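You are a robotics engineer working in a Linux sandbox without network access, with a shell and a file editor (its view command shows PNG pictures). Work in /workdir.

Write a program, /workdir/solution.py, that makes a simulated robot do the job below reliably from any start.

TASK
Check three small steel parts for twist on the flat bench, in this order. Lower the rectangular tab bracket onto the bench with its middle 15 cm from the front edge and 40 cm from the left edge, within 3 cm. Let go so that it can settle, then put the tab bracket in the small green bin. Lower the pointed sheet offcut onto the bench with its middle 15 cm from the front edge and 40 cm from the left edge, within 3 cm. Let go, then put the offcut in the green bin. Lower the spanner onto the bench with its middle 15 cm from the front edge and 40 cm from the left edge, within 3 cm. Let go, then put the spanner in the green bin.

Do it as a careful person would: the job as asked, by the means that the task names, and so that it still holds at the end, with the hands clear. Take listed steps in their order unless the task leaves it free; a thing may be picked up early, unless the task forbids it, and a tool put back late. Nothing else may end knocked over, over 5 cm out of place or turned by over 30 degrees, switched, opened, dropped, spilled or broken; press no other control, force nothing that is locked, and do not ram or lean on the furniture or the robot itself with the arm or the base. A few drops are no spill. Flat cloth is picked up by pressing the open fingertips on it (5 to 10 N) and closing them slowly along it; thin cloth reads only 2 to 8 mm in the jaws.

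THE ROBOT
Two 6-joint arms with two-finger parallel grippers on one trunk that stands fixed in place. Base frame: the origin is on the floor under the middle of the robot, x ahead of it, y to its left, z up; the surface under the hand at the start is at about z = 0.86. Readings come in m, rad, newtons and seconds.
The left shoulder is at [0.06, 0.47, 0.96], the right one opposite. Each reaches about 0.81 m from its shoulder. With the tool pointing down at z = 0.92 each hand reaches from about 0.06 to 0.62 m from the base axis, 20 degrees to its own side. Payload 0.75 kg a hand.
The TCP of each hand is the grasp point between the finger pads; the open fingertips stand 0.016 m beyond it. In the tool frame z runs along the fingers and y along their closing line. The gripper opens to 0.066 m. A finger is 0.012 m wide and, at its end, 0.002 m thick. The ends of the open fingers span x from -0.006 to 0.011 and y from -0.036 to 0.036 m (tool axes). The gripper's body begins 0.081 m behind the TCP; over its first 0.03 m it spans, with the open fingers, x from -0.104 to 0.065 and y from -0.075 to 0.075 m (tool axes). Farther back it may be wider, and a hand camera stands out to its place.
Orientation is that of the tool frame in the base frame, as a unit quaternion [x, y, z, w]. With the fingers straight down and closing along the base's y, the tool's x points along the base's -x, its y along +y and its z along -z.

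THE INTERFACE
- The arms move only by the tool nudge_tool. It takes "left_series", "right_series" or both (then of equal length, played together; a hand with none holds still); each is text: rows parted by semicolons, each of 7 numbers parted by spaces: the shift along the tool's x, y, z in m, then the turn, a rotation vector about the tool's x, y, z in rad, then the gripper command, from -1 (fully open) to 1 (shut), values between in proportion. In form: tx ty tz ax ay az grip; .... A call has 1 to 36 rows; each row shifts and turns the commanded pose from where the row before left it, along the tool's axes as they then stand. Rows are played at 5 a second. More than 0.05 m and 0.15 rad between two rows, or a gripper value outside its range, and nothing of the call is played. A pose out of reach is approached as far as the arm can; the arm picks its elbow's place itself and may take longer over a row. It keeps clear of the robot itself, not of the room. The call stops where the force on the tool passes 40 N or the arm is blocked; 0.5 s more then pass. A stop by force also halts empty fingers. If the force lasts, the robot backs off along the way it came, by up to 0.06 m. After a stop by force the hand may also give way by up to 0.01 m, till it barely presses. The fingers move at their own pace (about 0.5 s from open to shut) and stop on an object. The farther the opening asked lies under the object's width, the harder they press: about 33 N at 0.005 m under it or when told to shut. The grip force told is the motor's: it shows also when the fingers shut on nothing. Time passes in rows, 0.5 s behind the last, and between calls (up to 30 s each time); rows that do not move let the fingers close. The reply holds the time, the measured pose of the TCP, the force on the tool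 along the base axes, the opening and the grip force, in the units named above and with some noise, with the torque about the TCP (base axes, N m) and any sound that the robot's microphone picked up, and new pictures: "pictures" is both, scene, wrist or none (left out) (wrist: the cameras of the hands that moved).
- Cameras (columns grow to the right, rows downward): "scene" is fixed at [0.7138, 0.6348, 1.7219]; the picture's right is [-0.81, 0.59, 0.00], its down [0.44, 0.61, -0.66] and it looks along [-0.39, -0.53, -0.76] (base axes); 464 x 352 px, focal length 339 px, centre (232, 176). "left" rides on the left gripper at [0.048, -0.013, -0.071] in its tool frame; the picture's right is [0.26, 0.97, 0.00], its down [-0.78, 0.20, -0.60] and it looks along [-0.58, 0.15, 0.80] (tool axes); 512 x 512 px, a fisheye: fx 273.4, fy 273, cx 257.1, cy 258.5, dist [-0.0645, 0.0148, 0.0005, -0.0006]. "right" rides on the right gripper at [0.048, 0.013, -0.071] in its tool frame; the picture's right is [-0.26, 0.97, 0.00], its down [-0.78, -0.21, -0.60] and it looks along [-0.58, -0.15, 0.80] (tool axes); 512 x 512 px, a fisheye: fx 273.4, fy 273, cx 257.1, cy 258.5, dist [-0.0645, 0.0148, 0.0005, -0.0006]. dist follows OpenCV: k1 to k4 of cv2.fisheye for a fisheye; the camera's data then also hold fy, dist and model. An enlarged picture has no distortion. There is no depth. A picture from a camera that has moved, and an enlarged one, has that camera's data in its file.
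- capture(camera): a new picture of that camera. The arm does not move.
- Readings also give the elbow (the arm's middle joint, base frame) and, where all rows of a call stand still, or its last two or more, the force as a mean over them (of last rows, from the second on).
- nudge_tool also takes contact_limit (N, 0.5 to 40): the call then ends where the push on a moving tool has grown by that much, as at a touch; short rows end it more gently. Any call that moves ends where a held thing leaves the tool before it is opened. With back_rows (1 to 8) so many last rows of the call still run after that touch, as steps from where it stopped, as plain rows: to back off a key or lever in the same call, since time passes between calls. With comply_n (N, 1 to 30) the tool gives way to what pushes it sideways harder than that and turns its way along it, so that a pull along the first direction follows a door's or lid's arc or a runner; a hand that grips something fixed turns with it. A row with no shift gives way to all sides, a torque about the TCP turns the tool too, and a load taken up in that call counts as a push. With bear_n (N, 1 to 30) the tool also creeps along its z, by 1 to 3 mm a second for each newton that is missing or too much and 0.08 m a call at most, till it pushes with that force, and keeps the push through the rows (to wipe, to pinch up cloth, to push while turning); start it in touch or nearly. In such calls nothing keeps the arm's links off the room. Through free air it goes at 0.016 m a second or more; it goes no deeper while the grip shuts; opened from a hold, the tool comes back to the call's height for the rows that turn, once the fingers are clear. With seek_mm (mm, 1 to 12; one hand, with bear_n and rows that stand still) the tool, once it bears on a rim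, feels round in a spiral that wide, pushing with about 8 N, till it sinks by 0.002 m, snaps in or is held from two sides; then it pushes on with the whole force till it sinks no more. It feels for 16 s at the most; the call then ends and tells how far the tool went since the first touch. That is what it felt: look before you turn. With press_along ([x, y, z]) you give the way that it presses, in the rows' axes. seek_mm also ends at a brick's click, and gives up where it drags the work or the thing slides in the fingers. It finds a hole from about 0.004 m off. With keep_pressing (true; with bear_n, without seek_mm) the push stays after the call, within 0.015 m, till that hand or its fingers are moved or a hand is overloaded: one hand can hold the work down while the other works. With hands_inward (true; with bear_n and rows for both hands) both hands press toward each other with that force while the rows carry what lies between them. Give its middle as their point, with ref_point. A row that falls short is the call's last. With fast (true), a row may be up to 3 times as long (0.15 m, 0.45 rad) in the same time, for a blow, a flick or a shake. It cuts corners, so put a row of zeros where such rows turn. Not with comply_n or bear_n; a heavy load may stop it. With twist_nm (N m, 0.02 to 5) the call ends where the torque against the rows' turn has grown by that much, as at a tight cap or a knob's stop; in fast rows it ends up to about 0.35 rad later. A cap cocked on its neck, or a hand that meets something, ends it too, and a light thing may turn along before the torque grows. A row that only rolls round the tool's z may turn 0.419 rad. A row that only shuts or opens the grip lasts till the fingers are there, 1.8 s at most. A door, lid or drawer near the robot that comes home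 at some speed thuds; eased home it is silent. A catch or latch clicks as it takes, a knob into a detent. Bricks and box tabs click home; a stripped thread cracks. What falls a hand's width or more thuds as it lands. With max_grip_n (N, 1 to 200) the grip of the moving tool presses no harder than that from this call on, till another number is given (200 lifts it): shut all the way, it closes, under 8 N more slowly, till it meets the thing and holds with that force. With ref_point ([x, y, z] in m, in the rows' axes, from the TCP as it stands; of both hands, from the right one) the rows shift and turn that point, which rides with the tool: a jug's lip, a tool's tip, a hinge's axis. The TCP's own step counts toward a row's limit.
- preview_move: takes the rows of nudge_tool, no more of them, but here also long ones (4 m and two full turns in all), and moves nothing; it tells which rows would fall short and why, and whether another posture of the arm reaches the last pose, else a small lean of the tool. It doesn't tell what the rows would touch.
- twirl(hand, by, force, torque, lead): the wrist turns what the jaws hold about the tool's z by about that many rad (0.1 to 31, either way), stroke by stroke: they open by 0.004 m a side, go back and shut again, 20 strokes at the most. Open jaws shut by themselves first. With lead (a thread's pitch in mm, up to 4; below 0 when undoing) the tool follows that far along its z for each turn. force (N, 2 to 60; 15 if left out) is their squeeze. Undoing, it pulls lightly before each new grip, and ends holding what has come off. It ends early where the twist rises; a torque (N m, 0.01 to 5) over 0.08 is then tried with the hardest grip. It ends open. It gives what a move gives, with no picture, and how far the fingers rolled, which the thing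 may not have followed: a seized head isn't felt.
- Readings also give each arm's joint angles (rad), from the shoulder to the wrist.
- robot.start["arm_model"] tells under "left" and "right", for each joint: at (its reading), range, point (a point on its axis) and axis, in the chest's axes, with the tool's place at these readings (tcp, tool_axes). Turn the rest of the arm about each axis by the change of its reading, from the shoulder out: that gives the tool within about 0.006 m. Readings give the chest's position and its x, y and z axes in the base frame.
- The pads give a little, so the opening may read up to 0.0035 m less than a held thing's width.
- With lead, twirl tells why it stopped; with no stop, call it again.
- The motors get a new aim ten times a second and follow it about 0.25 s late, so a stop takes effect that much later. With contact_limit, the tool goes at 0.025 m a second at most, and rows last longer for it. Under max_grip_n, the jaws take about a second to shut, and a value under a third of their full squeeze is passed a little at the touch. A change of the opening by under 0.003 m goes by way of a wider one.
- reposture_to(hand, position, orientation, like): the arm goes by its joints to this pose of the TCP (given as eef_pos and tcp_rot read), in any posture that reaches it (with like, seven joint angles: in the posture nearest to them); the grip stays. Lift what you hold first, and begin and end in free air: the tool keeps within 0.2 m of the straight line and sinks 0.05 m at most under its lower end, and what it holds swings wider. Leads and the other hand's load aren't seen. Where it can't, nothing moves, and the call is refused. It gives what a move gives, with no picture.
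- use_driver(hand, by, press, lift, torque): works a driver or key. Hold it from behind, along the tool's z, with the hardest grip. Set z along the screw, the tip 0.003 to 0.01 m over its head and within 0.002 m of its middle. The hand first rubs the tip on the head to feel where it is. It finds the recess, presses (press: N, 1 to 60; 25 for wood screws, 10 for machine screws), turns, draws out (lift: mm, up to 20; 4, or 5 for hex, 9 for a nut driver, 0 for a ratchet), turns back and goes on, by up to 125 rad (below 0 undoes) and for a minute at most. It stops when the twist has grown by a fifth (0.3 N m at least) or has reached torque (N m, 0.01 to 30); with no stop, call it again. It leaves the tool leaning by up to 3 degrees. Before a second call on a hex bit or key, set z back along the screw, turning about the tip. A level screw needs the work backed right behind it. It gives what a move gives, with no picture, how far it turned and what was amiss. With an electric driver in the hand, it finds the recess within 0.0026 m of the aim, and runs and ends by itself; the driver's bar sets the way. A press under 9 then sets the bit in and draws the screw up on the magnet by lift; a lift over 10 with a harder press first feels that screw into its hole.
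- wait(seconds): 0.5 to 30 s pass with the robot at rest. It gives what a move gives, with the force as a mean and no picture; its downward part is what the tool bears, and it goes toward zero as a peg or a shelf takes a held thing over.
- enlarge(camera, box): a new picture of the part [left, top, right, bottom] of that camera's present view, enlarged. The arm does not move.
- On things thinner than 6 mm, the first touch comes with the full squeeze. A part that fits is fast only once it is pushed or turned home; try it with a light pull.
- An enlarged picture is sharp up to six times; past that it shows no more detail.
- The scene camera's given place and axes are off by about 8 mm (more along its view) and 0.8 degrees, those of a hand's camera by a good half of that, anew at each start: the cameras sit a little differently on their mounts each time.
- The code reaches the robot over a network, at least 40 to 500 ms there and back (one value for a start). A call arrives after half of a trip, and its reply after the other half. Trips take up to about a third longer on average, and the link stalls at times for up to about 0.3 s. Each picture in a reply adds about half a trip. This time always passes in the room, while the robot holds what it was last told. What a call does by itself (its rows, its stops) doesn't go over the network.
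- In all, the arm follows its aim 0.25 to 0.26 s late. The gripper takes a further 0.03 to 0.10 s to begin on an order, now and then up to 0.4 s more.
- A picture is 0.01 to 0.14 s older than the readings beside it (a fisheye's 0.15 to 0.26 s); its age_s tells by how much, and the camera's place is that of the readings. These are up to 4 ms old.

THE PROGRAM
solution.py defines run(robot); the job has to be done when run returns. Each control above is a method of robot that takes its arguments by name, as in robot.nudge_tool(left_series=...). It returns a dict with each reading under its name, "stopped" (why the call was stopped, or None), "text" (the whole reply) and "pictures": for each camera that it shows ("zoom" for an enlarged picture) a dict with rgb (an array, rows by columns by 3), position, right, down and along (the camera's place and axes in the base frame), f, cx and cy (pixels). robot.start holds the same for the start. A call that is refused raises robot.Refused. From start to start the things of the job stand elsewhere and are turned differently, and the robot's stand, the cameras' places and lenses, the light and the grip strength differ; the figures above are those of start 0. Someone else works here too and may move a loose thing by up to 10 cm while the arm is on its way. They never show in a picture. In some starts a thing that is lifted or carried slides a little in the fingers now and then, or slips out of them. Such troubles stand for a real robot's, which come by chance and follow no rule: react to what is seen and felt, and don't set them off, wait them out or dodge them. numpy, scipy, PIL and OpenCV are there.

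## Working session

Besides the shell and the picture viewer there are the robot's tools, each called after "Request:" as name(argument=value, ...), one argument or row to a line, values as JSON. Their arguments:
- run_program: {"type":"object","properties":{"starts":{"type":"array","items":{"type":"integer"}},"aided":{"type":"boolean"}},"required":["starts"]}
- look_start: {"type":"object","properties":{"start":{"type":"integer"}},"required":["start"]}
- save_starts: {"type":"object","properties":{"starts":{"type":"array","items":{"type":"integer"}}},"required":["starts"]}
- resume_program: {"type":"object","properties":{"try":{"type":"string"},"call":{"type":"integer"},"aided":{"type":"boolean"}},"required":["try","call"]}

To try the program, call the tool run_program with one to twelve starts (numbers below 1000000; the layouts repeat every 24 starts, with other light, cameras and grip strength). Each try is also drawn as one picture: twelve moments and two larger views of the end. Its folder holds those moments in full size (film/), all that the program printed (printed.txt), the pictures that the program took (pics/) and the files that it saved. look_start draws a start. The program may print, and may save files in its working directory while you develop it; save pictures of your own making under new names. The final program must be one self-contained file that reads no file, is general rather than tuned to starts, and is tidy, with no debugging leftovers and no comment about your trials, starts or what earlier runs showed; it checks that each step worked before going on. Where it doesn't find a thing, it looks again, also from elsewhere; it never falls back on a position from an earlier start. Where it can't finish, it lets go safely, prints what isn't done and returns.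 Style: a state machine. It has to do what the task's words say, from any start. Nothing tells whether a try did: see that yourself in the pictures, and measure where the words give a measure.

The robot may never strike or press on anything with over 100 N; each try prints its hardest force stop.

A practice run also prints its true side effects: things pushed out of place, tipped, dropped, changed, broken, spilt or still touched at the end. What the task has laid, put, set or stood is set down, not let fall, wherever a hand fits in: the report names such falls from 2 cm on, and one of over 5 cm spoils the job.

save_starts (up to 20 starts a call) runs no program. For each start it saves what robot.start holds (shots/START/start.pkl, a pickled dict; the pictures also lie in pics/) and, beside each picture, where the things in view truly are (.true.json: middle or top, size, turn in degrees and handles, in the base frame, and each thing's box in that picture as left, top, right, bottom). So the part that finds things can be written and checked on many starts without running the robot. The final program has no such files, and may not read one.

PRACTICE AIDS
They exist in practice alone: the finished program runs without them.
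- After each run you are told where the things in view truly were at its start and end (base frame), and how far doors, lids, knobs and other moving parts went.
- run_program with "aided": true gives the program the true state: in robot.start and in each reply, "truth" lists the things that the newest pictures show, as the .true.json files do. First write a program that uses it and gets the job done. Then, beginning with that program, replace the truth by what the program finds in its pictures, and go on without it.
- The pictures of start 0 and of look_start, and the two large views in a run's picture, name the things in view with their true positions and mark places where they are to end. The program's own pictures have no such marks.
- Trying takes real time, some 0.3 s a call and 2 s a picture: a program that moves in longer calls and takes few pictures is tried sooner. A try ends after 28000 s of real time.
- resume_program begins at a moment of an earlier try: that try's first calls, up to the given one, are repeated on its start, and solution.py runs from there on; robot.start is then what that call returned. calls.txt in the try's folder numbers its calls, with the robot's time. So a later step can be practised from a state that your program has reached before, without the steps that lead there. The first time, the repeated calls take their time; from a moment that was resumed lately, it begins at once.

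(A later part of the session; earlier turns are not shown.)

```bash
cd /workdir && ls && wc -l src/*.py && cat src/f_job.py
```

```text
dev
pics
runs
shots
solution.py
src
start0
view
  162 src/a_geometry.py
  199 src/b_view.py
  260 src/c_find.py
  127 src/d_hand.py
  145 src/e_plan.py
  476 src/f_job.py
 1369 total

# ---------------------------------------------------------------- the job

# Where each hand looks at the bench from: x, y, z, spin and lean in degrees.
SURVEYS = {
    "left": ((0.38, 0.50, 1.06, 0, 0), (0.40, 0.42, 1.02, 50, 0), (0.40, 0.32, 1.06, 0, 0), (0.42, 0.34, 1.00, -55, 0),
             (0.40, 0.26, 1.02, -110, 0), (0.40, 0.14, 1.02, -60, 10), (0.38, 0.04, 1.04, -35, 25)),
    "right": ((0.35, -0.30, 1.06, 0, 0), (0.38, -0.25, 1.03, 55, 0), (0.38, -0.15, 1.03, 110, 0),
              (0.37, -0.06, 1.04, 60, 15), (0.36, 0.00, 1.04, 10, 25), (0.36, 0.06, 1.02, 60, 30))}
AREAS = {"left": ((0.2, -0.25), (0.66, 0.66)), "right": ((0.2, -0.45), (0.66, 0.25))}
PARKING = {"left": (0.30, 0.47, 1.12), "right": (0.30, -0.47, 1.12)}
HOVER = 0.085          # the fingertips' height on their way, clear of the bin
NEARBY = 0.125         # how far around its last place a thing is looked for
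LAST_BIT = 0.011       # the height from which the hand feels its way down
EMPTY = 0.0006         # fingers that read less than this hold nothing
SETTLING = 1.5         # seconds
GOOD_PLAN = 2.0        # the cost up to which a plan is taken without looking for another way
MOST_PICKS, MOST_STATES = 12, 400


def moved(before, after):
    """How far the outline has moved between two sightings."""
    outline = before.shape.outline
    return np.linalg.norm(carry(before.frame, outline) - carry(after.frame, outline), axis=1).max()


class Job:
    """The state machine. Each state does one step, checks it and returns the next state."""

    def __init__(self, robot):
        self.robot = robot
        self.hands = {side: Hand(robot, side) for side in ("left", "right")}
        self.hand = self.hands["left"]
        self.corner = self.bin = self.plan = None
        self.on_bench = {}            # name: sighting
        self.in_bin = {}              # name: sighting in the bin's frame
        self.checked = []
        self.waiting, self.name = list(PARTS), None
        self.picks, self.failures = 0, []
        self.held = None              # the part's pose in the tool frame, while it is in the fingers

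    def run(self):
        state = self.start
        for _ in range(MOST_STATES):
            try:
                state = state()
            except (Stopped, self.robot.Refused) as trouble:
                print(f"a move was cut short: {trouble}")
                state = self.recover
            if state is None:
                break
        self.finish()

    # ---- what is known

    @property
    def part(self):
        return self.on_bench[self.name]

    @property
    def spot(self):
        return self.corner @ flat_pose(SPOT_FROM_FRONT, -SPOT_FROM_LEFT, 0, 0)

    def others(self):
        binned = [replace(one, frame=self.bin.frame @ one.frame) for one in self.in_bin.values()]
        return binned + [one for name, one in self.on_bench.items() if name != self.name]

    def note(self, name, sighting):
        if name == "bin":
            yaw = yaw_of(sighting.frame)
            if self.bin and abs(wrap(yaw - yaw_of(self.bin.frame))) > math.pi / 2:
                yaw += math.pi
            self.bin = replace(sighting, frame=flat_pose(*sighting.place, yaw))
        else:
            self.on_bench[name] = sighting

    def see(self, name, views, low, high):
        low = np.clip(low, (self.corner[0, 3] - 0.01, -1), np.subtract(high, 0.01))
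        sighting = search(views, SHAPES[name], low, high, self.bin.frame if self.bin else None)
        if sighting:
            self.note(name, sighting)
        return sighting

    def see_near(self, name, views, place, distance=NEARBY):
        return self.see(name, views, place - distance, place + distance)

    # ---- looking

    def look(self):
        """A view past whatever the hand holds."""
        view = self.hand.look()
        if self.held is not None:
            view.leave_out(carry(view.tool @ self.held, self.part.shape.outline))
        return view

    def rise(self, picture=False):
        self.hand.lift(raised(self.hand.tool, BENCH_Z + HOVER - self.hand.tips[2]), picture)

    def park(self):
        self.rise()
        self.hand.move(self.hand.chain.outward_pose(PARKING[self.hand.side], 0, 0))

    def use(self, hand):
        if hand is not self.hand:
            self.park()
            self.hand = hand

    def survey(self):
        """Looks over the hand's side of the bench, and calibrates the hand if that isn't done."""
        hand, views = self.hand, []
        self.rise()
        for shift in (0.0, -0.025, 0.025):
            for *position, spin, lean in SURVEYS[hand.side]:
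                hand.move(hand.chain.outward_pose(np.add(position, shift), *np.radians((spin, lean))), picture=True)
                views.append(hand.look())
            hand.calibrated = hand.calibrated or calibrate(hand, views) > 150
            if hand.calibrated:
                break
        return views

    def look_around(self, name, place, distance=0.16):
        """Looks for a thing from above this place, from one side after the other."""
        hand, views = self.hand, []
        out = np.r_[place, 0] - hand.chain.shoulder * (1, 1, 0)
        position = hand.chain.shoulder * (1, 1, 0) + unit(out) * np.clip(np.linalg.norm(out), 0.25, 0.58)
        self.rise()
        for roll, height in ((0, 0.16), (1.2, 0.13), (-1.2, 0.13)):
            spin = math.atan2(out[1], out[0]) + roll
            hand.move(hand.chain.outward_pose(position + (BENCH_Z + height) * UP, spin, 0), picture=True)
            views.append(self.look())
            sighting = self.see_near(name, views, place, distance)
            if sighting:
                return sighting
        return None

    def see_bin_again(self):
        view = self.look()
        sighting = fit(view, BIN, self.bin.frame, ROUGHLY_ON_BENCH)
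        if sighting.quality > BIN.needs and sighting.seen > 0.4 and green_as_bin(view, sighting.frame):
            self.note("bin", sighting)
            return sighting
        return self.see_near("bin", [view], self.bin.place) or self.look_around("bin", self.bin.place)

    def look_everywhere(self, name):
        for hand in sorted(self.hands.values(), key=lambda one: one is not self.hand):
            self.use(hand)
            sighting = self.see(name, self.survey(), *AREAS[hand.side])
            if sighting:
                return sighting
        return None

    # ---- planning

    def holds_for(self, hand):
        """The ways in which this hand can take the part; those like one that has failed cost more."""
        holds = ways_to_pick(hand, self.part, self.others() + [self.bin], self.corner)
        for hold, plan in itertools.product(holds, self.failures):
            if plan.hand is hand and plan.hold.grip is hold.grip:
                hold.cost += 0.4 * (np.linalg.norm(difference(hold.tool, plan.hold.tool)[:3]) < 0.15)
        return holds

    def room_to_keep(self):
        """Where the parts that are still waiting would best lie in the bin."""
        kept = []
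        for shape in (SHAPES[name] for name in reversed(self.waiting)):
            goals, costs = bin_goals(shape, self.bin.frame, self.others(), kept)
            for hand in self.hands.values():
                plan = best_plan(hand, shape, list(holds_of(shape)), goals, costs, self.bin, [])
                if plan and plan.cost < GOOD_PLAN:
                    kept.append(Sighting(shape, plan.goal, 1, 1))
                    break
        return kept

    def plan_check(self, hand, holds):
        shifts = [(0, 0)] + [(0.012 * math.cos(a), 0.012 * math.sin(a)) for a in np.arange(8) * math.pi / 4]
        goals, costs = bench_goals(self.part.shape, [self.spot @ flat_pose(*shift, 0, 0) for shift in shifts],
                                   40 * np.linalg.norm(shifts, axis=1), self.others() + [self.bin])
        costs += 0.05 * np.abs(wrap(np.arctan2(goals[:, 1, 0], goals[:, 0, 0]) - yaw_of(self.part.frame)))
        return best_plan(hand, self.part.shape, holds, goals, costs, self.bin, self.others())

    def plan_bin(self, hand, holds):
        goals, costs = bin_goals(self.part.shape, self.bin.frame, self.others(), self.room_to_keep())
        return best_plan(hand, self.part.shape, holds, goals, costs, self.bin, self.others())

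    def plan_aside(self, hand, holds, taker):
        """A free place near the bench's front from which the taker can pick the part up again."""
        shape, things = self.part.shape, self.others() + [self.bin]
        front = carry(self.corner, (0, -self.corner[1, 3], 0))[0]
        places = [flat_pose(front + x, y, 0) for x in np.arange(0.03, 0.14, 0.02) for y in np.arange(-0.14, 0.3, 0.02)]
        goals, costs = bench_goals(shape, places, np.zeros(len(places)), things)
        costs += 0.3 * crowding(carry(inverse(self.corner), carry(goals, shape.outline))[..., 0].min(1), 0.02)
        costs += 0.3 * crowding(goals[:, 0, 3] - front, 0.07)
        costs += np.min([2 * hold.cost + strain(taker, pose(position=0.02 * UP) @ goals @ hold.tool, 0.02)
                         for hold in holds_of(shape)], 0)
        return best_plan(hand, shape, holds, goals, costs, self.bin, self.others())

    def make_plan(self, hand, holds):
        """Takes the part to where it is due if this hand can, else toward the other hand."""
        purpose = "bin" if self.name in self.checked else "check"
        plan = (self.plan_bin if purpose == "bin" else self.plan_check)(hand, holds)
        if plan is None or (purpose == "bin" and plan.cost > GOOD_PLAN):
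            relay = self.plan_aside(hand, holds, next(one for one in self.hands.values() if one is not hand))
            if relay and (plan is None or relay.cost + GOOD_PLAN / 2 < plan.cost):
                return replace(relay, purpose="relay", cost=relay.cost + GOOD_PLAN)
        return plan and replace(plan, purpose=purpose)

    # ---- holding

    def still_there(self):
        """Refines the part's place from close by, unless the fingers hide it; returns False if it has moved."""
        view, before = self.hand.look(), self.part
        sighting = fit(view, before.shape, before.frame)
        if sighting.quality > 0.8 * before.shape.needs:
            self.note(self.name, sighting)
        elif not self.see_near(self.name, [view], before.place):
            return sighting.seen < 0.75
        return moved(before, self.part) < 0.007

    def still_held(self):
        """Measures how the part sits in the fingers; returns False if it is no longer there."""
        view, shape = self.hand.look(), self.part.shape
        sighting = fit(view, shape, view.tool @ self.held, IN_FINGERS, view.tool @ pose(position=(0, 0, TIP)))
        if sighting.quality > 0.8 * shape.needs and sighting.seen > 0.6:
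            self.held = inverse(view.tool) @ sighting.frame
        return self.hand.width > EMPTY

    def hanging(self, tool, height):
        """The tool's pose, moved up or down until the held part's lowest point is at this height over the bench."""
        for _ in range(3):
            leaning = self.hand.chain.within_reach(tool[None])[0][0]
            tool = raised(tool, BENCH_Z + height - carry(leaning @ self.held, self.part.shape.outline)[:, 2].min())
        return tool

    def over_goal(self, height):
        """The tool's pose with the held part at this height over its goal."""
        goal, tool = self.plan.goal, self.plan.goal @ self.plan.hold.tool
        part = tool @ self.held
        tool = goal @ inverse(flat_pose(*part[:2, 3], yaw_of(part))) @ tool
        return self.hanging(tool, goal[2, 3] - BENCH_Z + height)

    def carrying_height(self):
        way = np.linspace(self.hand.tips[:2], self.plan.goal[:2, 3], 10)
        return HOVER if np.linalg.norm(way - self.bin.place, axis=1).min() < 0.21 else 0.04

    def let_go(self, frame):
        """Opens the fingers a little and lifts them off the part, which is taken to lie at frame."""
        self.held = None
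        self.note(self.name, replace(self.part, frame=frame))
        self.hand.set_fingers(self.plan.hold.grip.width + (RELEASE_GAP if self.plan.purpose == "bin" else 0.012))
        self.rise(picture=True)

    def empty_hand(self):
        """Sets whatever is held down right where it is."""
        if self.held is not None:
            self.hand.touch(BENCH_Z - 0.01)
            self.let_go(self.hand.tool @ self.held)

    # ---- the states

    def start(self):
        views = []
        for _ in range(2):
            views += self.survey()
            self.corner = find_corner(views)
            if self.corner is not None:
                break
        if self.corner is None or not self.hand.calibrated:
            print("the bench could not be made out")
            return None
        if not (self.see("bin", views, *AREAS["left"]) or self.look_everywhere("bin")):
            print("the green bin was not found")
            return None
        for name in PARTS:
            self.see(name, views, *AREAS["left"])
        return self.next_part

    def next_part(self):
        if not self.waiting:
            return None
        self.name = self.waiting.pop(0)
        self.picks, self.failures = 0, []
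        return self.choose if self.name in self.on_bench else self.find

    def find(self):
        last = self.on_bench.pop(self.name, None)
        if (last and self.look_around(self.name, last.place)) or self.look_everywhere(self.name):
            return self.judge
        print(f"the {self.name} was not found")
        return self.next_part

    def find_bin(self):
        if self.look_around("bin", self.bin.place) or self.look_everywhere("bin"):
            return self.find
        print("the green bin was not found again")
        return None

    def judge(self):
        """Decides what is left to do with the part where it was just seen."""
        if self.name not in self.checked or not inside(self.bin.frame, self.part.frame[:3, 3]):
            return self.choose
        sighting = self.on_bench.pop(self.name)
        self.in_bin[self.name] = replace(sighting, frame=inverse(self.bin.frame) @ sighting.frame)
        print(f"the {self.name} is in the bin")
        return self.next_part

    def choose(self):
        self.picks += 1
        plans = [self.make_plan(hand, holds) for hand in self.hands.values()
                 for holds in [self.holds_for(hand)] if holds]
        self.plan = min(filter(None, plans), key=lambda one: one.cost + 0.3 * (one.hand is not self.hand), default=None)
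        if self.plan is None or self.picks > MOST_PICKS:
            return self.give_up
        if self.plan.hand is not self.hand:
            self.use(self.plan.hand)
            views = [] if self.hand.calibrated else self.survey()
            if views and self.see_near("bin", views, self.bin.place):
                self.see_near(self.name, views, self.part.place)
                return self.choose
        return self.approach

    def approach(self):
        hand, hold, expected = self.hand, self.plan.hold, self.part
        self.rise()
        hand.opening = hold.opening
        hand.move(raised(expected.frame @ hold.tool, HOVER), picture=True)
        if not self.see_near(self.name, [hand.look()], expected.place):
            if not self.look_around(self.name, expected.place):
                del self.on_bench[self.name]
                return self.find
            if moved(expected, self.part) > 0.012:
                return self.judge
            hand.move(raised(self.part.frame @ hold.tool, HOVER))
        return self.judge if moved(expected, self.part) > 0.012 else self.grasp

    def grasp(self):
        hand, hold = self.hand, self.plan.hold
        hand.move(raised(self.part.frame @ hold.tool, 0.035), step=0.015, picture=True)
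        if not self.still_there():
            return self.try_again
        hand.lower(raised(self.part.frame @ hold.tool, LAST_BIT))
        if not (self.still_there() and hand.touch(BENCH_Z - 0.01) and self.still_there()):
            return self.try_again
        off = carry(inverse(hand.tool) @ self.part.frame, hold.grip.point) - carry(inverse(hold.tool), hold.grip.point)
        if np.any(np.abs(off) > (0.004, (hold.opening - hold.grip.width) / 2, 0.009)):
            return self.try_again
        hand.set_fingers(0)
        if not max(hold.grip.width - 0.005, EMPTY) < hand.width < hold.grip.width + 0.006:
            hand.set_fingers(hold.opening)
            return self.try_again
        self.held = inverse(hold.tool)
        return self.lift

    def try_again(self):
        self.failures.append(self.plan)
        self.rise()
        return self.choose

    def lift(self):
        self.hand.lift(self.hanging(self.hand.tool, self.carrying_height()), picture=True)
        return self.carry_over if self.still_held() else self.lost

    def carry_over(self):
        self.hand.move(self.hanging(self.over_goal(0), self.carrying_height()), step=0.02, picture=True)
        if not self.still_held():
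            return self.lost
        return self.aim_at_bin if self.plan.purpose == "bin" else self.aim_at_bench

    def aim_at_bench(self):
        """Makes sure that nothing has been moved to where the part is to lie."""
        view, goal = self.look(), self.plan.goal
        for name in self.waiting:
            self.see_near(name, [view], goal[:2, 3], 0.1)
        if self.plan.purpose != "back" and gaps_to(self.others(), carry(goal, self.part.shape.footprint)).min() < 0.002:
            return self.plan_anew
        return self.set_down

    def aim_at_bin(self):
        hand, before = self.hand, self.bin
        if not self.see_bin_again():
            return self.put_back
        if moved(before, self.bin) > 0.012:
            return self.plan_anew
        self.plan.goal = self.bin.frame @ inverse(before.frame) @ self.plan.goal
        entry = self.over_goal(BIN_TOP - BIN_FLOOR + 0.008)
        hand.lower(entry)
        for _ in range(3):
            miss = hand.tips - carry(entry, (0, 0, TIP))
            if np.linalg.norm(miss[:2]) < 0.0018:
                break
            hand.move(raised(entry, miss[2] - 0.0015))
        return self.set_down

    def plan_anew(self):
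        self.picks += 1
        plan = self.make_plan(self.hand, [self.plan.hold])
        if plan is None or plan.cost > GOOD_PLAN or self.picks > MOST_PICKS:
            return self.put_back
        self.plan = plan
        return self.lift

    def put_back(self):
        """Takes the part to a free place, or else to where it lay, to begin anew."""
        plan = self.plan_aside(self.hand, [self.plan.hold], self.hand)
        self.plan = replace(self.plan, goal=plan.goal if plan and plan.cost < GOOD_PLAN else self.part.frame,
                            purpose="back")
        return self.lift

    def set_down(self):
        hand, plan = self.hand, self.plan
        hand.lower(self.over_goal(LAST_BIT), longest=0.012)
        touched = hand.touch(BENCH_Z - 0.01)
        if not self.still_held():
            return self.lost
        underside = carry(hand.tool @ self.held, self.part.shape.footprint)[:, 2] - BENCH_Z
        if plan.purpose != "back" and (not touched or underside.min() > 0.025 or underside.max() > 0.045):
            self.failures.append(plan)
            return self.put_back
        self.let_go(plan.goal)
        return {"bin": self.verify_in_bin, "back": self.find_bin}.get(plan.purpose, self.verify_on_bench)

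    def verify_on_bench(self):
        place = self.plan.goal[:2, 3]
        if not (self.see_near(self.name, [self.look()], place, 0.04) or self.look_around(self.name, place)):
            return self.find
        off = np.linalg.norm(self.part.place - self.spot[:2, 3])
        if self.plan.purpose == "check" and off < 0.75 * SPOT_TOLERANCE:
            self.robot.wait(seconds=SETTLING)
            self.checked.append(self.name)
            print(f"the {self.name} has settled {1000 * off:.0f} mm from the check spot")
        return self.judge

    def verify_in_bin(self):
        """A part that was let go in the bin counts as there unless it shows elsewhere or the bin has moved."""
        before, place, view = self.bin, self.plan.goal[:2, 3], self.look()
        if not self.see_bin_again() or moved(before, self.bin) > 0.02:
            return self.find_bin
        if not self.see_near(self.name, [view], place, 0.04):
            self.look_around(self.name, place)
        return self.judge

    def lost(self):
        print(f"the {self.name} slipped out of the fingers")
        self.let_go(flat_pose(*(self.hand.tool @ self.held)[:2, 3], 0))
        return self.find

    def recover(self):
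        """Sorts things out after a move was cut short."""
        self.picks += 1
        if self.picks > MOST_PICKS:
            return self.give_up if self.name else None
        if self.held is not None:
            return self.lift if self.still_held() else self.lost
        if self.hand.opening == 0:
            self.hand.set_fingers(self.plan.hold.opening)
        return self.find if self.name else self.start

    def give_up(self):
        print(f"the {self.name} could not be taken where it is due")
        self.empty_hand()
        return self.next_part

    def finish(self):
        for step in (self.empty_hand, self.park):
            try:
                step()
            except (Stopped, self.robot.Refused) as trouble:
                print(f"a move was cut short: {trouble}")
        for name in PARTS:
            if name not in self.checked:
                print(f"not done: the {name} was not laid on the check spot")
            if name not in self.in_bin:
                print(f"not done: the {name} is not in the bin")


def run(robot):
    Job(robot).run()
```

```bash
cd /workdir && cat src/e_plan.py && cat src/d_hand.py && cat dev/t9.py
```

```text
# ---------------------------------------------------------------- planning

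ROLL_LIMIT = 2.7
LEANS = np.radians([0, 7, -7, 13, -13, 18, -18, 22, -22, 26, -26])
RELEASE_GAP = 0.007
BODY = np.vstack([edge[:, :3] for corners, z in (
    (rectangle(0.023, 0.075), -0.072), (rectangle(0.034, 0.075), -0.094),
    (np.add(rectangle(0.011, 0.026), (0.054, 0)), -0.067), (np.add(rectangle(0.024, 0.026), (-0.084, 0)), -0.09))
    for edge in lines(corners, z, 0.014)] + [[(x, y, -0.072) for x, y in rectangle(0.023, 0.075)]])


def gripper_points(opening):
    """Points on the outside of the fingers and of the gripper's body, in the tool frame."""
    fingers = [np.linspace(a, b, 6, endpoint=False) for side in (1, -1)
               for corners in [finger_corners(opening, side)] for a, b in zip(corners, corners[1:])]
    return np.vstack([np.reshape(fingers, (-1, 3)), BODY])


def gaps_beside(block, points):
    """Each point's level distance to the block; below 0 it is over or in it."""
    (x0, x1, y0, y1, _), x, y = block, points[..., 0], points[..., 1]
    return np.maximum(np.maximum(x0 - x, x - x1), np.maximum(y0 - y, y - y1))


def gaps_to(things, points):
    """Each point's distance to the nearest of the things; below 0 it is inside one."""
    gaps = np.full(points.shape[:-1], 1.0)
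    for thing in things:
        local = carry(inverse(thing.frame), points)
        for block in thing.shape.blocks:
            gaps = np.minimum(gaps, np.maximum(gaps_beside(block, local), local[..., 2] - block[4]))
    return gaps


def crowding(gap, wanted):
    return (np.maximum(wanted - gap, 0) / wanted) ** 2


@dataclass
class Hold:
    grip: Grip
    tool: np.ndarray      # the tool's pose in the part's frame
    opening: float        # of the fingers, on the way to the part
    cost: float


@dataclass
class Plan:
    hand: Hand
    hold: Hold
    goal: np.ndarray      # the part's pose once it is set down
    cost: float
    purpose: str = ""


def holds_of(shape):
    for grip, half_turn, lean in itertools.product(shape.grips, (0, math.pi), LEANS):
        rotation = turn((grip.closing - math.pi / 2 + half_turn) * UP) @ DOWNWARD @ turn((0, lean, 0))
        depth = (grip.point[2] - grip.landing - 0.0065 * abs(math.sin(lean))) / math.cos(lean)
        tool = pose(rotation, grip.point) @ pose(position=(-0.0015, 0, depth - TIP))
        yield Hold(grip, tool, grip.width + 0.02, grip.cost + 2 * lean ** 2)


def strain(hand, tools, free_lean):
    """The cost of these tool poses to the arm; endless if the wrist can't roll so far or the tool must lean on."""
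    roll, extra = np.abs(hand.chain.roll(tools)), hand.chain.within_reach(tools)[1]
    return np.where((roll > ROLL_LIMIT) | (extra > free_lean), np.inf, 0.3 * (roll / ROLL_LIMIT) ** 4 + 20 * extra ** 2)


def ways_to_pick(hand, part, others, corner):
    """The holds in which the hand can take the part where it lies, with what each costs."""
    ways = []
    for hold in holds_of(part.shape):
        tool = part.frame @ hold.tool
        effort, options = hold.cost + strain(hand, tool[None], 0.02)[0], []
        for gap, narrowness in ((0.022, 0.0), (0.015, 0.08), (0.010, 0.2), (0.006, 0.5)) if effort < np.inf else ():
            points = carry(tool, gripper_points(hold.grip.width + gap))
            cost = effort + narrowness + crowding(gaps_to(others, points).min(), 0.006)
            if not hold.grip.landing:
                cost += min(0.3 * crowding(carry(inverse(corner), points[points[:, 2] < BENCH_Z + 0.012])[:, 0].min(
                    initial=1), 0.004), 1.0)
            options.append(Hold(hold.grip, hold.tool, hold.grip.width + gap, cost))
        ways += sorted(options, key=lambda option: option.cost)[:1]
    return ways


def best_plan(hand, shape, holds, goals, goal_costs, bin_seen, others):
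    """The cheapest pairing of a hold with a goal pose, or None."""
    best = None
    for hold in sorted(holds, key=lambda one: one.cost):
        tools = goals @ hold.tool
        costs = hold.cost + goal_costs + strain(hand, tools, 0.17)
        keep = np.flatnonzero(costs < (best.cost if best else np.inf))
        if not len(keep):
            continue
        gripper, part = gripper_points(hold.grip.width + RELEASE_GAP), carry(inverse(hold.tool), shape.outline)
        tools, costs = tools[keep], costs[keep]
        down = hand.chain.within_reach(tools)[0]
        dip = goals[keep, 2, 3] - carry(down, part)[..., 2].min(1)
        down[:, 2, 3] += dip
        costs += 60 * dip + np.minimum(crowding(gaps_to(others, carry(down, gripper)).min(1), 0.006), 0.8)
        wall_gap = gaps_to([bin_seen], carry(down, gripper)).min(1)
        for height in (0.02, 0.04):
            above = hand.chain.within_reach(raised(down, height))[0]
            wall_gap = np.minimum(wall_gap, gaps_to([bin_seen], carry(above, gripper)).min(1))
        costs += 2 * crowding(wall_gap, 0.009)
        if best is None or costs.min() < best.cost:
            best = Plan(hand, hold, goals[keep[costs.argmin()]], costs.min())
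    return best


def stacking(lower, upper, frames):
    """The cost of laying one shape on or right beside another, at these frames in the other's; tall spots cost most."""
    points = carry(frames, upper.footprint)
    return sum(np.clip((0.008 - gaps_beside(block, points).min(1)) / 0.008, 0, 1) * 55 * block[4]
               for block in lower.blocks)


def bench_goals(shape, frames, costs, things):
    """Goal poses on the bench at these places, in all directions, and what they cost."""
    turns = np.array([flat_pose(0, 0, yaw, 0) for yaw in np.radians(np.arange(0, 360, 15))])
    goals = (np.array(frames)[:, None] @ turns).reshape(-1, 4, 4)
    gaps = gaps_to(things, carry(goals, shape.footprint)).min(1)
    return goals, np.repeat(costs, len(turns)) + 1.5 * crowding(gaps, 0.025) + 10 * (gaps < 0.003)


def bin_goals(shape, bin_frame, earlier, later):
    """Goal poses on the bin's floor, and what they cost beside the things that go in earlier and later."""
    long, goals, costs = shape.radius > BIN_INSIDE[1], [], []
    for yaw in np.radians(np.arange(0, 360, 1 if long else 15)):
        points = carry(flat_pose(0, 0, yaw), shape.outline)[:, :2]
        middle, room = (points.max(0) + points.min(0)) / 2, BIN_INSIDE - np.ptp(points, axis=0) / 2
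        for shift in [(0, 0)] if long else itertools.product(np.linspace(-0.8, 0.8, 7), np.linspace(-0.75, 0.75, 5)):
            gap = (room * (1 - np.abs(shift))).min()
            if gap > 0.002:
                goals.append(bin_frame @ flat_pose(*(room * shift - middle), yaw, BIN_FLOOR))
                costs.append(-400 * gap if long else 2 * crowding(gap, 0.012))
    goals, piling = np.array(goals), np.zeros(len(goals))
    for thing in earlier:
        piling += stacking(thing.shape, shape, inverse(thing.frame) @ goals)
    for thing in later:
        piling += stacking(shape, thing.shape, np.linalg.inv(goals) @ thing.frame)
    return goals, np.subtract(costs, min(costs)) + piling - piling.min()


# ---------------------------------------------------------------- the hand

# How far a joint's command must turn back before friction lets the joint follow.
DEAD_BAND = np.array([0.003, 0.028, 0.008, 0.002, 0.003, 0.003])
BAND_BELOW = np.array([0.0015, 0.024, 0.004, 0.001, 0.0015, 0.0015])
TOUCH, SQUEEZE = 3.0, 60.0    # newtons; a limit on the squeeze makes the fingers shut gently


class Stopped(Exception):
    """The robot ended a move early."""


class Hand:
    """One arm with its gripper and camera. Poses given and returned are true ones, not readings."""

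    def __init__(self, robot, side):
        self.robot, self.side, self.reply = robot, side, robot.start
        self.chain = Chain(robot.start, side)
        self.errors, self.calibrated = np.zeros(12), False
        self.opening = FULL_OPENING
        self.slack = BAND_BELOW.copy()
        self.aim = self.angles

    def readings(self, reply):
        rotation = Rotation.from_quat(reply[self.side + "_tcp_rot"]).as_matrix()
        angles = np.array(reply[self.side + "_joint angles"])[self.chain.moving]
        return angles, pose(rotation, reply[self.side + "_eef_pos"])

    def true_pose(self, angles, read, errors):
        return self.chain.forward(angles + errors[:6])[0] @ inverse(self.chain.forward(angles)[0]) @ read

    @property
    def angles(self):
        return self.readings(self.reply)[0]

    @property
    def tool(self):
        return self.true_pose(*self.readings(self.reply), self.errors)

    @property
    def tips(self):
        return carry(self.tool, (0, 0, TIP))

    @property
    def width(self):
        return self.reply[self.side + "_gripper_width"]

    def between(self, start, end, step):
        """Poses along the straight line to end, with the wrist kept off its stops."""
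        start, end = (np.r_[np.hstack(self.chain.split(p)), p[:3, 3]] for p in (start, end))
        way = end - start
        count = math.ceil(max(np.linalg.norm(way[4:]) / step, np.linalg.norm(way[:4]) / (3.3 * step), 1))
        return [pose(turn(s[:3]) @ turn(s[3] * UP) @ DOWNWARD, s[4:]) for s in np.linspace(start, end, count + 1)[1:]]

    def play(self, aims, picture=False, **options):
        """Commands these joint angles, one row each."""
        grip = np.clip(1 - 2 * self.opening / FULL_OPENING, -1, 1)
        aims = aims + aims[-1:] * (2 if picture else 0)
        poses = [self.chain.forward(aim)[0] for aim in [self.aim] + aims]
        rows = []
        for row in (inverse(a) @ b for a, b in zip(poses, poses[1:])):
            parts = math.ceil(max(np.linalg.norm(row[:3, 3]) / 0.048, np.linalg.norm(turn_vector(row)) / 0.145, 1))
            rows += [" ".join(f"{v:.6f}" for v in (*row[:3, 3] / parts, *turn_vector(row) / parts, grip))] * parts
        for first in range(0, len(rows), 36):
            shown = "wrist" if picture and first + 36 >= len(rows) else "none"
            self.reply = self.robot.nudge_tool(**{self.side + "_series": "; ".join(rows[first:first + 36])},
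                                               pictures=shown, **options)
            if self.reply["stopped"]:
                self.aim, self.slack = self.angles, BAND_BELOW.copy()
                raise Stopped(self.reply["stopped"])
        self.aim = aims[-1]

    def move(self, target, step=0.03, picture=False):
        """Goes from where the tool truly is to target, leading each joint by its dead band."""
        start = angles = self.chain.solve(self.tool, self.angles + self.errors[:6])
        lead, aims, before = np.zeros(6), [], self.angles
        for waypoint in self.chain.within_reach(np.array(self.between(self.tool, target, step)))[0]:
            following = self.chain.solve(waypoint, angles)
            change, angles = following - angles, following
            lead = np.where(change > 0.001, DEAD_BAND - self.slack, np.where(change < -0.001, -self.slack, lead))
            aims.append(self.aim + angles - start + lead)
        taken_up = aims[-1] - self.aim
        self.play(aims, picture)
        self.slack = np.clip(self.slack + taken_up - (self.angles - before), 0, DEAD_BAND)

    def lower(self, target, longest=0.02):
        """Steers down to the height of target in ever shorter steps, unless it is borne up on the way."""
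        held_up = []
        for _ in range(20):
            height = self.tips[2] - carry(target, (0, 0, TIP))[2]
            if height < 0.002 or (len(held_up) > 1 and sum(held_up) > 0.009):
                break
            step = min(height, 0.005 if held_up else max(0.005, min(longest, 0.5 * height)))
            before = self.tips[2]
            self.move(raised(target, height - step), step=0.008)
            progress = before - self.tips[2]
            held_up = held_up + [step - progress] if progress < 0.35 * step else []

    def lift(self, target, picture=False):
        """Goes up to target, and again if the soft joints leave it short."""
        for _ in range(3):
            if self.tips[2] > carry(target, (0, 0, TIP))[2] - 0.005:
                break
            self.move(target, step=0.012, picture=picture)

    def touch(self, lowest):
        """Sinks straight down with a light push; returns True if it is borne up before the tips get to lowest."""
        resting = 0
        for _ in range(20):
            height, angles = self.tips[2], self.angles
            self.play([self.aim] * 5, bear_n=TOUCH, press_along=[float(-v) for v in self.tool[2, :3]])
            self.aim = self.aim + self.angles - angles
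            resting = resting + 1 if height - self.tips[2] < 0.0005 else 0
            if resting == 2 or self.tips[2] < lowest:
                break
        return resting == 2

    def set_fingers(self, opening):
        self.opening = min(opening, FULL_OPENING)
        self.play([self.aim] * 3, max_grip_n=SQUEEZE)

    def look(self):
        if self.side not in (self.reply.get("pictures") or ()):
            self.play([self.aim], picture=True)
        return View(self, self.reply)

from lib import *
import multiprocessing as mp
src=open('t8.py').read(); exec(src[:src.index('def one')])
cv2.setNumThreads(1)
def one(seed):
    rng=np.random.default_rng(seed); s=seed%24; j=setup(s); S.print=lambda *a:0
    name=['bin','bin','bin','bracket','offcut','spanner'][rng.integers(6)]
    things=dict(j.on_bench,bin=j.bin); t=things.pop(name)
    for _ in range(200):
        a=rng.uniform(0,6.28); f=S.flat_pose(*(t.place+rng.uniform(.07,.1)*np.array([np.cos(a),np.sin(a)])),S.yaw_of(t.frame)+rng.uniform(-.45,.45)*(name!='bin'))
        P=S.carry(f,t.shape.footprint); c=S.carry(S.inverse(j.corner),P)
        if c[:,0].min()>.005 and c[:,1].max()<-.01 and S.gaps_to(list(things.values()),P).min()>.015 and (name!='bin' or not any(S.inside(f,x.frame[:3,3]) for x in things.values())): break
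    j.note(name,S.replace(t,frame=f)); o='%3d %s %s'%(seed,name,f[:2,3].round(2)); worst=0
    while j.next_part():
        o+=' |'
        for k in range(5):
            j.choose(); p=j.plan
            if p is None: o+=' NONE'; worst=99; break
            o+=' %s%s %.1f'%(p.hand.side[0].upper(),p.purpose[0],p.cost); worst=max(worst,p.cost-2*(p.purpose=='relay'))
            j.note(j.name,S.replace(j.part,frame=p.goal))
            if p.purpose=='check': j.checked.append(j.name)
            if p.purpose=='bin': j.judge(); break
        else: worst=50
    return worst,o
if __name__=='__main__':
    with mp.Pool(2) as p: R=p.map(one,range(int(sys.argv[1]),int(sys.argv[2])),1)
    for w,o in sorted(R,reverse=True)[:16]: print(o)
    print(len(R),np.percentile([r[0] for r in R],[50,75,90]))
```

```bash
cd /workdir && cat src/a_geometry.py src/b_view.py
```

```text
"""Lowers three steel parts onto the bench's check spot, one after the other, and puts each in the green bin.

The wrist cameras do all the finding. An arm first looks at the bench from several sides and
works out from the bench's stains where its joints and its camera truly are. Things are then
found by their edges, and grasps and placings are planned with a model of the gripper.
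Lengths are in metres and angles in radians; a pose is a 4 x 4 matrix in the base frame.
"""
import itertools
import math
from dataclasses import dataclass, replace

import cv2
import numpy as np
from scipy.optimize import least_squares
from scipy.spatial.transform import Rotation

BENCH_Z = 0.86
SPOT_FROM_FRONT, SPOT_FROM_LEFT, SPOT_TOLERANCE = 0.15, 0.40, 0.03
TIP = 0.016            # the fingertips' lead on the TCP
FULL_OPENING = 0.066
STRETCH = 0.58        # from shoulder to wrist, with the elbow still a little bent
UP = np.array([0.0, 0.0, 1.0])
DOWNWARD = np.diag([-1.0, 1.0, -1.0])


# ---------------------------------------------------------------- geometry

def unit(v):
    return v / (np.linalg.norm(v, axis=-1, keepdims=True) + 1e-12)


def wrap(angle):
    return (angle + math.pi) % math.tau - math.pi


def turn(vector):
    return cv2.Rodrigues(np.array(vector, float))[0]


def turn_vector(matrix):
    return Rotation.from_matrix(matrix[:3, :3]).as_rotvec()


def orthonormal(columns):
    u, _, v = np.linalg.svd(np.array(columns, float).T)
    return u @ v


def pose(rotation=None, position=(0, 0, 0)):
    out = np.eye(4)
    out[:3, 3] = position
    if rotation is not None:
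        out[:3, :3] = rotation
    return out


def flat_pose(x, y, yaw, z=BENCH_Z):
    return pose(turn(yaw * UP), (x, y, z))


def yaw_of(frame):
    return math.atan2(frame[1, 0], frame[0, 0])


def inverse(frame):
    return pose(frame[:3, :3].T, -frame[:3, 3] @ frame[:3, :3])


def carry(frame, points):
    """The points as a frame places them; a stack of frames gives a stack of point sets."""
    if frame.ndim == 2:
        return np.asarray(points) @ frame[:3, :3].T + frame[:3, 3]
    return points @ np.swapaxes(frame[:, :3, :3], 1, 2) + frame[:, None, :3, 3]


def raised(frame, by):
    return pose(position=by * UP) @ frame


def nudged(frame, change):
    """The frame turned about its own origin by change[:3] and shifted by change[3:], in base axes."""
    return pose(turn(change[:3]) @ frame[:3, :3], frame[:3, 3] + change[3:])


def difference(frame, origin):
    """The change that nudges origin to frame."""
    return np.r_[turn_vector(frame[:3, :3] @ origin[:3, :3].T), frame[:3, 3] - origin[:3, 3]]


def skew(v):
    return np.cross(np.eye(3), v[..., None, :])


class Chain:
    """The joints of one arm."""

    def __init__(self, start, side):
        model = start["arm_model"][side]
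        chest = pose(orthonormal(start["chest axes"]), start["chest position"])
        ranges = np.array(model["range"])
        self.moving = ranges[:, 1] > ranges[:, 0]
        self.rest = np.array(model["at"])[self.moving]
        self.axes = unit(np.array(model["axis"])[self.moving]) @ chest[:3, :3].T
        self.points = carry(chest, np.array(model["point"])[self.moving])
        self.tool = chest @ pose(orthonormal(model["tool_axes"]), model["tcp"])
        self.shoulder = self.points[1]
        self.wrist_length = np.linalg.norm(self.tool[:3, 3] - self.points[4])

    def forward(self, angles):
        """The tool's pose at these angles, and its Jacobian."""
        link, axes, points = np.eye(4), [], []
        for axis, point, angle in zip(self.axes, self.points, angles - self.rest):
            axes.append(link[:3, :3] @ axis)
            points.append(carry(link, point))
            rotation = turn(axis * angle)
            link = link @ pose(rotation, point - rotation @ point)
        tool = link @ self.tool
        return tool, np.c_[axes, np.cross(axes, tool[:3, 3] - points)].T

    def solve(self, target, angles):
        """The angles near the given ones that put the tool at target."""
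        for _ in range(40):
            tool, jacobian = self.forward(angles)
            step = np.linalg.solve(jacobian.T @ jacobian + 1e-5 * np.eye(6), jacobian.T @ difference(target, tool))
            angles = angles + np.clip(step, -0.3, 0.3)
            if np.abs(step).max() < 1e-5:
                break
        return angles

    def bearing(self, tools):
        wrist = tools[..., :3, 3] - self.wrist_length * tools[..., :3, 2] - self.shoulder
        return np.arctan2(wrist[..., 1], wrist[..., 0])

    def roll(self, tools):
        """About how far the last joint is turned; 0 has the camera on the shoulder's side."""
        return wrap(np.arctan2(-tools[..., 1, 0], -tools[..., 0, 0]) - self.bearing(tools))

    def split(self, tool):
        """The tool's lean (a rotation vector) and its spin, counted on the wrist's way round."""
        across = np.cross(-UP, tool[:3, 2])
        lean = unit(across) * math.atan2(np.linalg.norm(across), -tool[2, 2])
        bearing = self.bearing(tool)
        return lean, bearing + wrap(yaw_of(turn(-lean) @ tool[:3, :3] @ DOWNWARD) - bearing)

    def within_reach(self, tools):
        """Leans each tool about its fingertips by as much as the arm's length asks; returns these angles too."""
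        tips, length = tools[:, :3, 3] + TIP * tools[:, :3, 2], self.wrist_length + TIP
        out = tips - self.shoulder
        distance = np.linalg.norm(out, axis=1)
        allowed = np.arccos(np.clip((distance ** 2 + length ** 2 - STRETCH ** 2) / (2 * length * distance), -1, 0.9))
        extra = np.maximum(np.arccos(np.clip((unit(out) * tools[:, :3, 2]).sum(1), -1, 1)) - allowed, 0)
        leaning = Rotation.from_rotvec(unit(np.cross(tools[:, :3, 2], out)) * extra[:, None]).as_matrix()
        tools = tools.copy()
        tools[:, :3, :3] = leaning @ tools[:, :3, :3]
        tools[:, :3, 3] = tips - TIP * tools[:, :3, 2]
        return tools, extra

    def outward_pose(self, position, spin, lean):
        """A pose with the fingers down, leaning away from the shoulder."""
        axis = unit(np.cross(np.subtract(position, self.shoulder), UP))
        return pose(turn(lean * axis) @ turn(spin * UP) @ DOWNWARD, position)


# ---------------------------------------------------------------- pictures

def blur(image, sigma):
    return cv2.GaussianBlur(image, (0, 0), sigma)


def finger_corners(width, side, margin=0.0):
    """Four corners for each cross-section of one finger, in the tool frame; side is 1 or -1."""
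    sections = ((TIP + margin, -0.005, 0.008, 0.0, 0.002), (-0.029, -0.020, 0.022, 0.002, 0.020),
                (-0.050, -0.027, 0.028, 0.003, 0.023), (-0.072, -0.020, 0.020, 0.004, 0.026))
    return np.array([[(x, side * (width / 2 + y), z) for x in (x0 - margin, x1 + margin)
                      for y in (y0 - margin, y1 + margin)] for z, x0, x1, y0, y1 in sections])


class View:
    """A wrist picture, with the pose from which it was taken."""

    def __init__(self, hand, reply):
        self.hand, self.lens = hand, reply["pictures"][hand.side]
        self.angles, self.read_tool = hand.readings(reply)
        self.width = reply[hand.side + "_gripper_width"]
        camera = pose(orthonormal([self.lens[axis] for axis in ("right", "down", "along")]), self.lens["position"])
        self.read_mount = inverse(self.read_tool) @ camera
        self.rgb = self.lens["rgb"].astype(np.float32)
        self.grey = blur(self.rgb.mean(2), 1.5)
        self.smooth = blur(np.sqrt(self.rgb + 4), 0.8)
        self.play = np.zeros(6)
        self.update()

    def mount_for(self, errors):
        return self.read_mount @ nudged(np.eye(4), errors[6:])

    def camera_for(self, errors):
        return nudged(self.hand.true_pose(self.angles, self.read_tool, errors) @ self.mount_for(errors), self.play)

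    def update(self):
        """Takes over the hand's present calibration."""
        self.camera = self.camera_for(self.hand.errors)
        self.tool = self.camera @ inverse(self.mount_for(self.hand.errors))
        self.clear, near_fingers = np.zeros((2, *self.grey.shape), np.uint8)
        centre = round(self.lens["cx"]), round(self.lens["cy"])
        cv2.circle(self.clear, centre, round(1.03 * self.lens["f"]), 1, -1)
        self.clear[:4] = self.clear[-4:] = self.clear[:, :4] = self.clear[:, -4:] = 0
        for side in (1, -1):
            corners = finger_corners(self.width, side, 0.004).reshape(-1, 3)
            middles = (corners[:, None] + corners[None]).reshape(-1, 3) / 2
            near_fingers |= self.covered_by(carry(self.tool, middles))
        dark = near_fingers * (self.grey < np.clip(0.5 * np.median(self.grey[self.clear > near_fingers]), 55, 80))
        dark = cv2.morphologyEx(dark, cv2.MORPH_OPEN, np.ones((5, 5)))
        self.clear[cv2.dilate(cv2.morphologyEx(dark, cv2.MORPH_CLOSE, np.ones((9, 9))), np.ones((7, 7))) > 0] = 0

    def covered_by(self, points):
        hull = cv2.convexHull(self.pixels(points).astype(np.int32))
        return cv2.fillConvexPoly(np.zeros(self.grey.shape, np.uint8), hull, 1)

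    def leave_out(self, points):
        self.clear[cv2.dilate(self.covered_by(points), np.ones((13, 13))) > 0] = 0

    def pixels(self, points):
        local = carry(inverse(self.camera), points)
        radius = np.hypot(local[..., 0], local[..., 1]) + 1e-9
        angle = np.minimum(np.arctan2(radius, local[..., 2]), 1.5)
        scale = angle * np.polyval([*self.lens["dist"][::-1], 1], angle ** 2) / radius
        focal, centre = (self.lens["f"], self.lens["fy"]), (self.lens["cx"], self.lens["cy"])
        return local[..., :2] * scale[..., None] * focal + centre

    @staticmethod
    def sample(image, pixels, how=cv2.INTER_LINEAR):
        return cv2.remap(image, pixels.astype(np.float32), None, how)

    def sees(self, pixels):
        return self.sample(self.clear, pixels, cv2.INTER_NEAREST) > 0

    def grain(self, points):
        """How long a pixel is at most on a level surface at these points."""
        offset = points - self.camera[:3, 3]
        return (offset ** 2).sum(-1) / np.abs(offset[..., 2]) / self.lens["f"]


class Grid:
    """Level raster over the bench: rows run along x and columns along y."""

    def __init__(self, low, high, step, z=BENCH_Z):
        self.low, self.step, self.z = np.array(low, float), step, z
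        self.shape = tuple(np.ceil((high - self.low) / step).astype(int))
        self.points = self.at(np.moveaxis(np.indices(self.shape), 0, -1))

    def at(self, cells):
        return np.insert(self.low + self.step * np.asarray(cells), 2, self.z, axis=-1)


# ---------------------------------------------------------------- calibration

# How far the readings may be off: six joints, then the camera's turn and shift on its mount.
ERROR_SPREAD = np.array([0.05, 0.012, 0.012, 0.06, 0.03, 0.05] + [0.005] * 3 + [0.003, 0.003, 0.008])
TCP_SPREAD = 0.004     # how far all of the joints' errors together may shift the TCP
# Per pass: search reach in cells, a single view's play (turn, shift) and the outlier scales in rad.
PASSES = ((26, (0.003, 0.001), (0.08, 0.05, 0.03, 0.02, 0.01, 0.006)),
          (8, (0.004, 0.001), (0.02, 0.01, 0.006, 0.004)),
          (4, (0.005, 0.0015), (0.006, 0.004, 0.003, 0.003)))
BENCH_GRID = Grid((0.15, -0.50), (0.75, 0.75), 0.00125)


class Stains:
    """The fine pattern of the bench's top as one view shows it, seen from straight above."""

    def __init__(self, view):
        self.camera = view.camera
        rgb, grey = blur(view.rgb, 1.5), view.grey
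        steel = (grey > 0.45 * np.percentile(grey[view.clear > 0], 75)) & (grey < 250)
        steel &= rgb[..., 1] < 1.18 * rgb[..., ::2].mean(2)
        pixels = view.pixels(BENCH_GRID.points)
        usable = view.sample(cv2.erode(view.clear * steel, np.ones((9, 9))), pixels, cv2.INTER_NEAREST)
        self.weight = (usable * (view.grain(BENCH_GRID.points) < 0.0035)).astype(np.float32)
        level = view.sample(np.log(view.rgb.mean(2) + 10), pixels)
        self.weight *= 1 - cv2.dilate((np.abs(self.detail(level)) > 0.11).astype(np.uint8), np.ones((13, 13)))
        self.pattern = np.tanh(self.detail(level) / 0.03)

    def detail(self, level):
        fine, coarse = (blur(level * self.weight, sigma) / (blur(self.weight, sigma) + 1e-4) for sigma in (1.2, 4))
        return (fine - coarse) * self.weight

    def rays(self, cells):
        return unit(carry(inverse(self.camera), BENCH_GRID.at(cells)))

    def match(self, other, reach, half=14, stride=20):
        """Rays of both cameras to the stains that both show."""
        shared = cv2.blur(self.weight * other.weight, (2 * half + 1,) * 2)
        rim, found = half + reach, []
        for i, j in rim + stride * np.argwhere(shared[rim:-rim:stride, rim:-rim:stride] > 0.75):
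            score = cv2.matchTemplate(other.pattern[i - rim:i + rim + 1, j - rim:j + rim + 1],
                                      self.pattern[i - half:i + half + 1, j - half:j + half + 1], cv2.TM_CCORR_NORMED)
            row, column = np.unravel_index(score.argmax(), score.shape)
            if score[row, column] < 0.5 or not (0 < row < 2 * reach and 0 < column < 2 * reach):
                continue
            c = score[row - 1:row + 2, column - 1:column + 2]
            mixed = (c[2, 2] + c[0, 0] - c[2, 0] - c[0, 2]) / 4
            bend = np.array([[c[2, 1] + c[0, 1] - 2 * c[1, 1], mixed], [mixed, c[1, 2] + c[1, 0] - 2 * c[1, 1]]])
            if np.linalg.eigvalsh(bend)[1] < -0.025:
                peak = (row, column) - np.linalg.solve(bend, [(c[2, 1] - c[0, 1]) / 2, (c[1, 2] - c[1, 0]) / 2])
                found.append((i, j, *((i, j) + peak - reach)))
        found = np.reshape(found, (-1, 4))
        return self.rays(found[:, :2]), other.rays(found[:, 2:])


def ray_misfit(first, second, first_rays, second_rays):
    """By what angles two cameras' rays miss each other on the bench, and how that changes with their poses."""
    out, seen = first_rays @ first[:3, :3].T, second_rays @ second[:3, :3].T
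    arm = out * ((BENCH_Z - first[2, 3]) / out[:, 2:])
    back = first[:3, 3] + arm - second[:3, 3]
    length = np.linalg.norm(back, axis=1)[:, None, None]
    across = unit(np.cross(seen, (1, 0, 0)))
    gauge = np.stack([across, np.cross(seen, across)], 1) / length
    misfit = gauge @ back[..., None]
    gauge = gauge - misfit * back[:, None] / length ** 2
    slide = np.eye(3) - out[..., None] * UP / out[:, 2, None, None]
    return misfit[..., 0], np.concatenate([-gauge @ slide @ skew(arm), gauge @ slide, gauge @ skew(back), -gauge], 2)


def adjust(hand, views, matches, play, scale):
    """One Gauss-Newton step on the hand's errors and the views' play; returns the count of good matches."""
    count = 6 * len(views)
    cameras = [view.camera_for(hand.errors) for view in views]
    effect = np.vstack([np.transpose([difference(view.camera_for(hand.errors + 1e-4 * one), camera) / 1e-4
                                      for one in np.eye(12)]) for view, camera in zip(views, cameras)])
    effect = np.c_[effect, np.eye(count)]
    normal, slope, good = np.zeros((count, count)), np.zeros(count), 0
    for (i, j), rays in matches.items():
        misfit, jacobian = ray_misfit(cameras[i], cameras[j], *rays)
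        size = np.linalg.norm(misfit, axis=1)
        weight = 1 / (1 + (size / scale) ** 2) ** 2 / scale ** 2
        index = np.r_[6 * i:6 * i + 6, 6 * j:6 * j + 6]
        normal[np.ix_(index, index)] += np.einsum("n,nai,naj->ij", weight, jacobian, jacobian)
        slope[index] += np.einsum("n,nai,na->i", weight, jacobian, misfit)
        good += np.count_nonzero(size < scale)
    prior = np.diag(1 / np.r_[ERROR_SPREAD, np.tile(np.repeat(play, 3), len(views))] ** 2)
    shifts = np.vstack([hand.chain.forward(view.angles)[1][3:] for view in views]) / TCP_SPREAD
    prior[:6, :6] += shifts.T @ shifts / len(views)
    state = np.concatenate([hand.errors] + [view.play for view in views])
    state -= np.linalg.solve(effect.T @ normal @ effect + prior, effect.T @ slope + prior @ state)
    hand.errors = state[:12]
    for view, values in zip(views, state[12:].reshape(-1, 6)):
        view.play = values
    return good


def calibrate(hand, views):
    """Fits the hand's errors to the views; returns how many stains then agree between them."""
    good = 0
    for reach, play, scales in PASSES[:1] + PASSES:
        stains = [Stains(view) for view in views]
        matches = {(i, j): stains[i].match(stains[j], reach) for i in range(len(views)) for j in range(i)}
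        for scale in scales:
            good = adjust(hand, views, matches, play, scale)
        for view in views:
            view.update()
    return good
```

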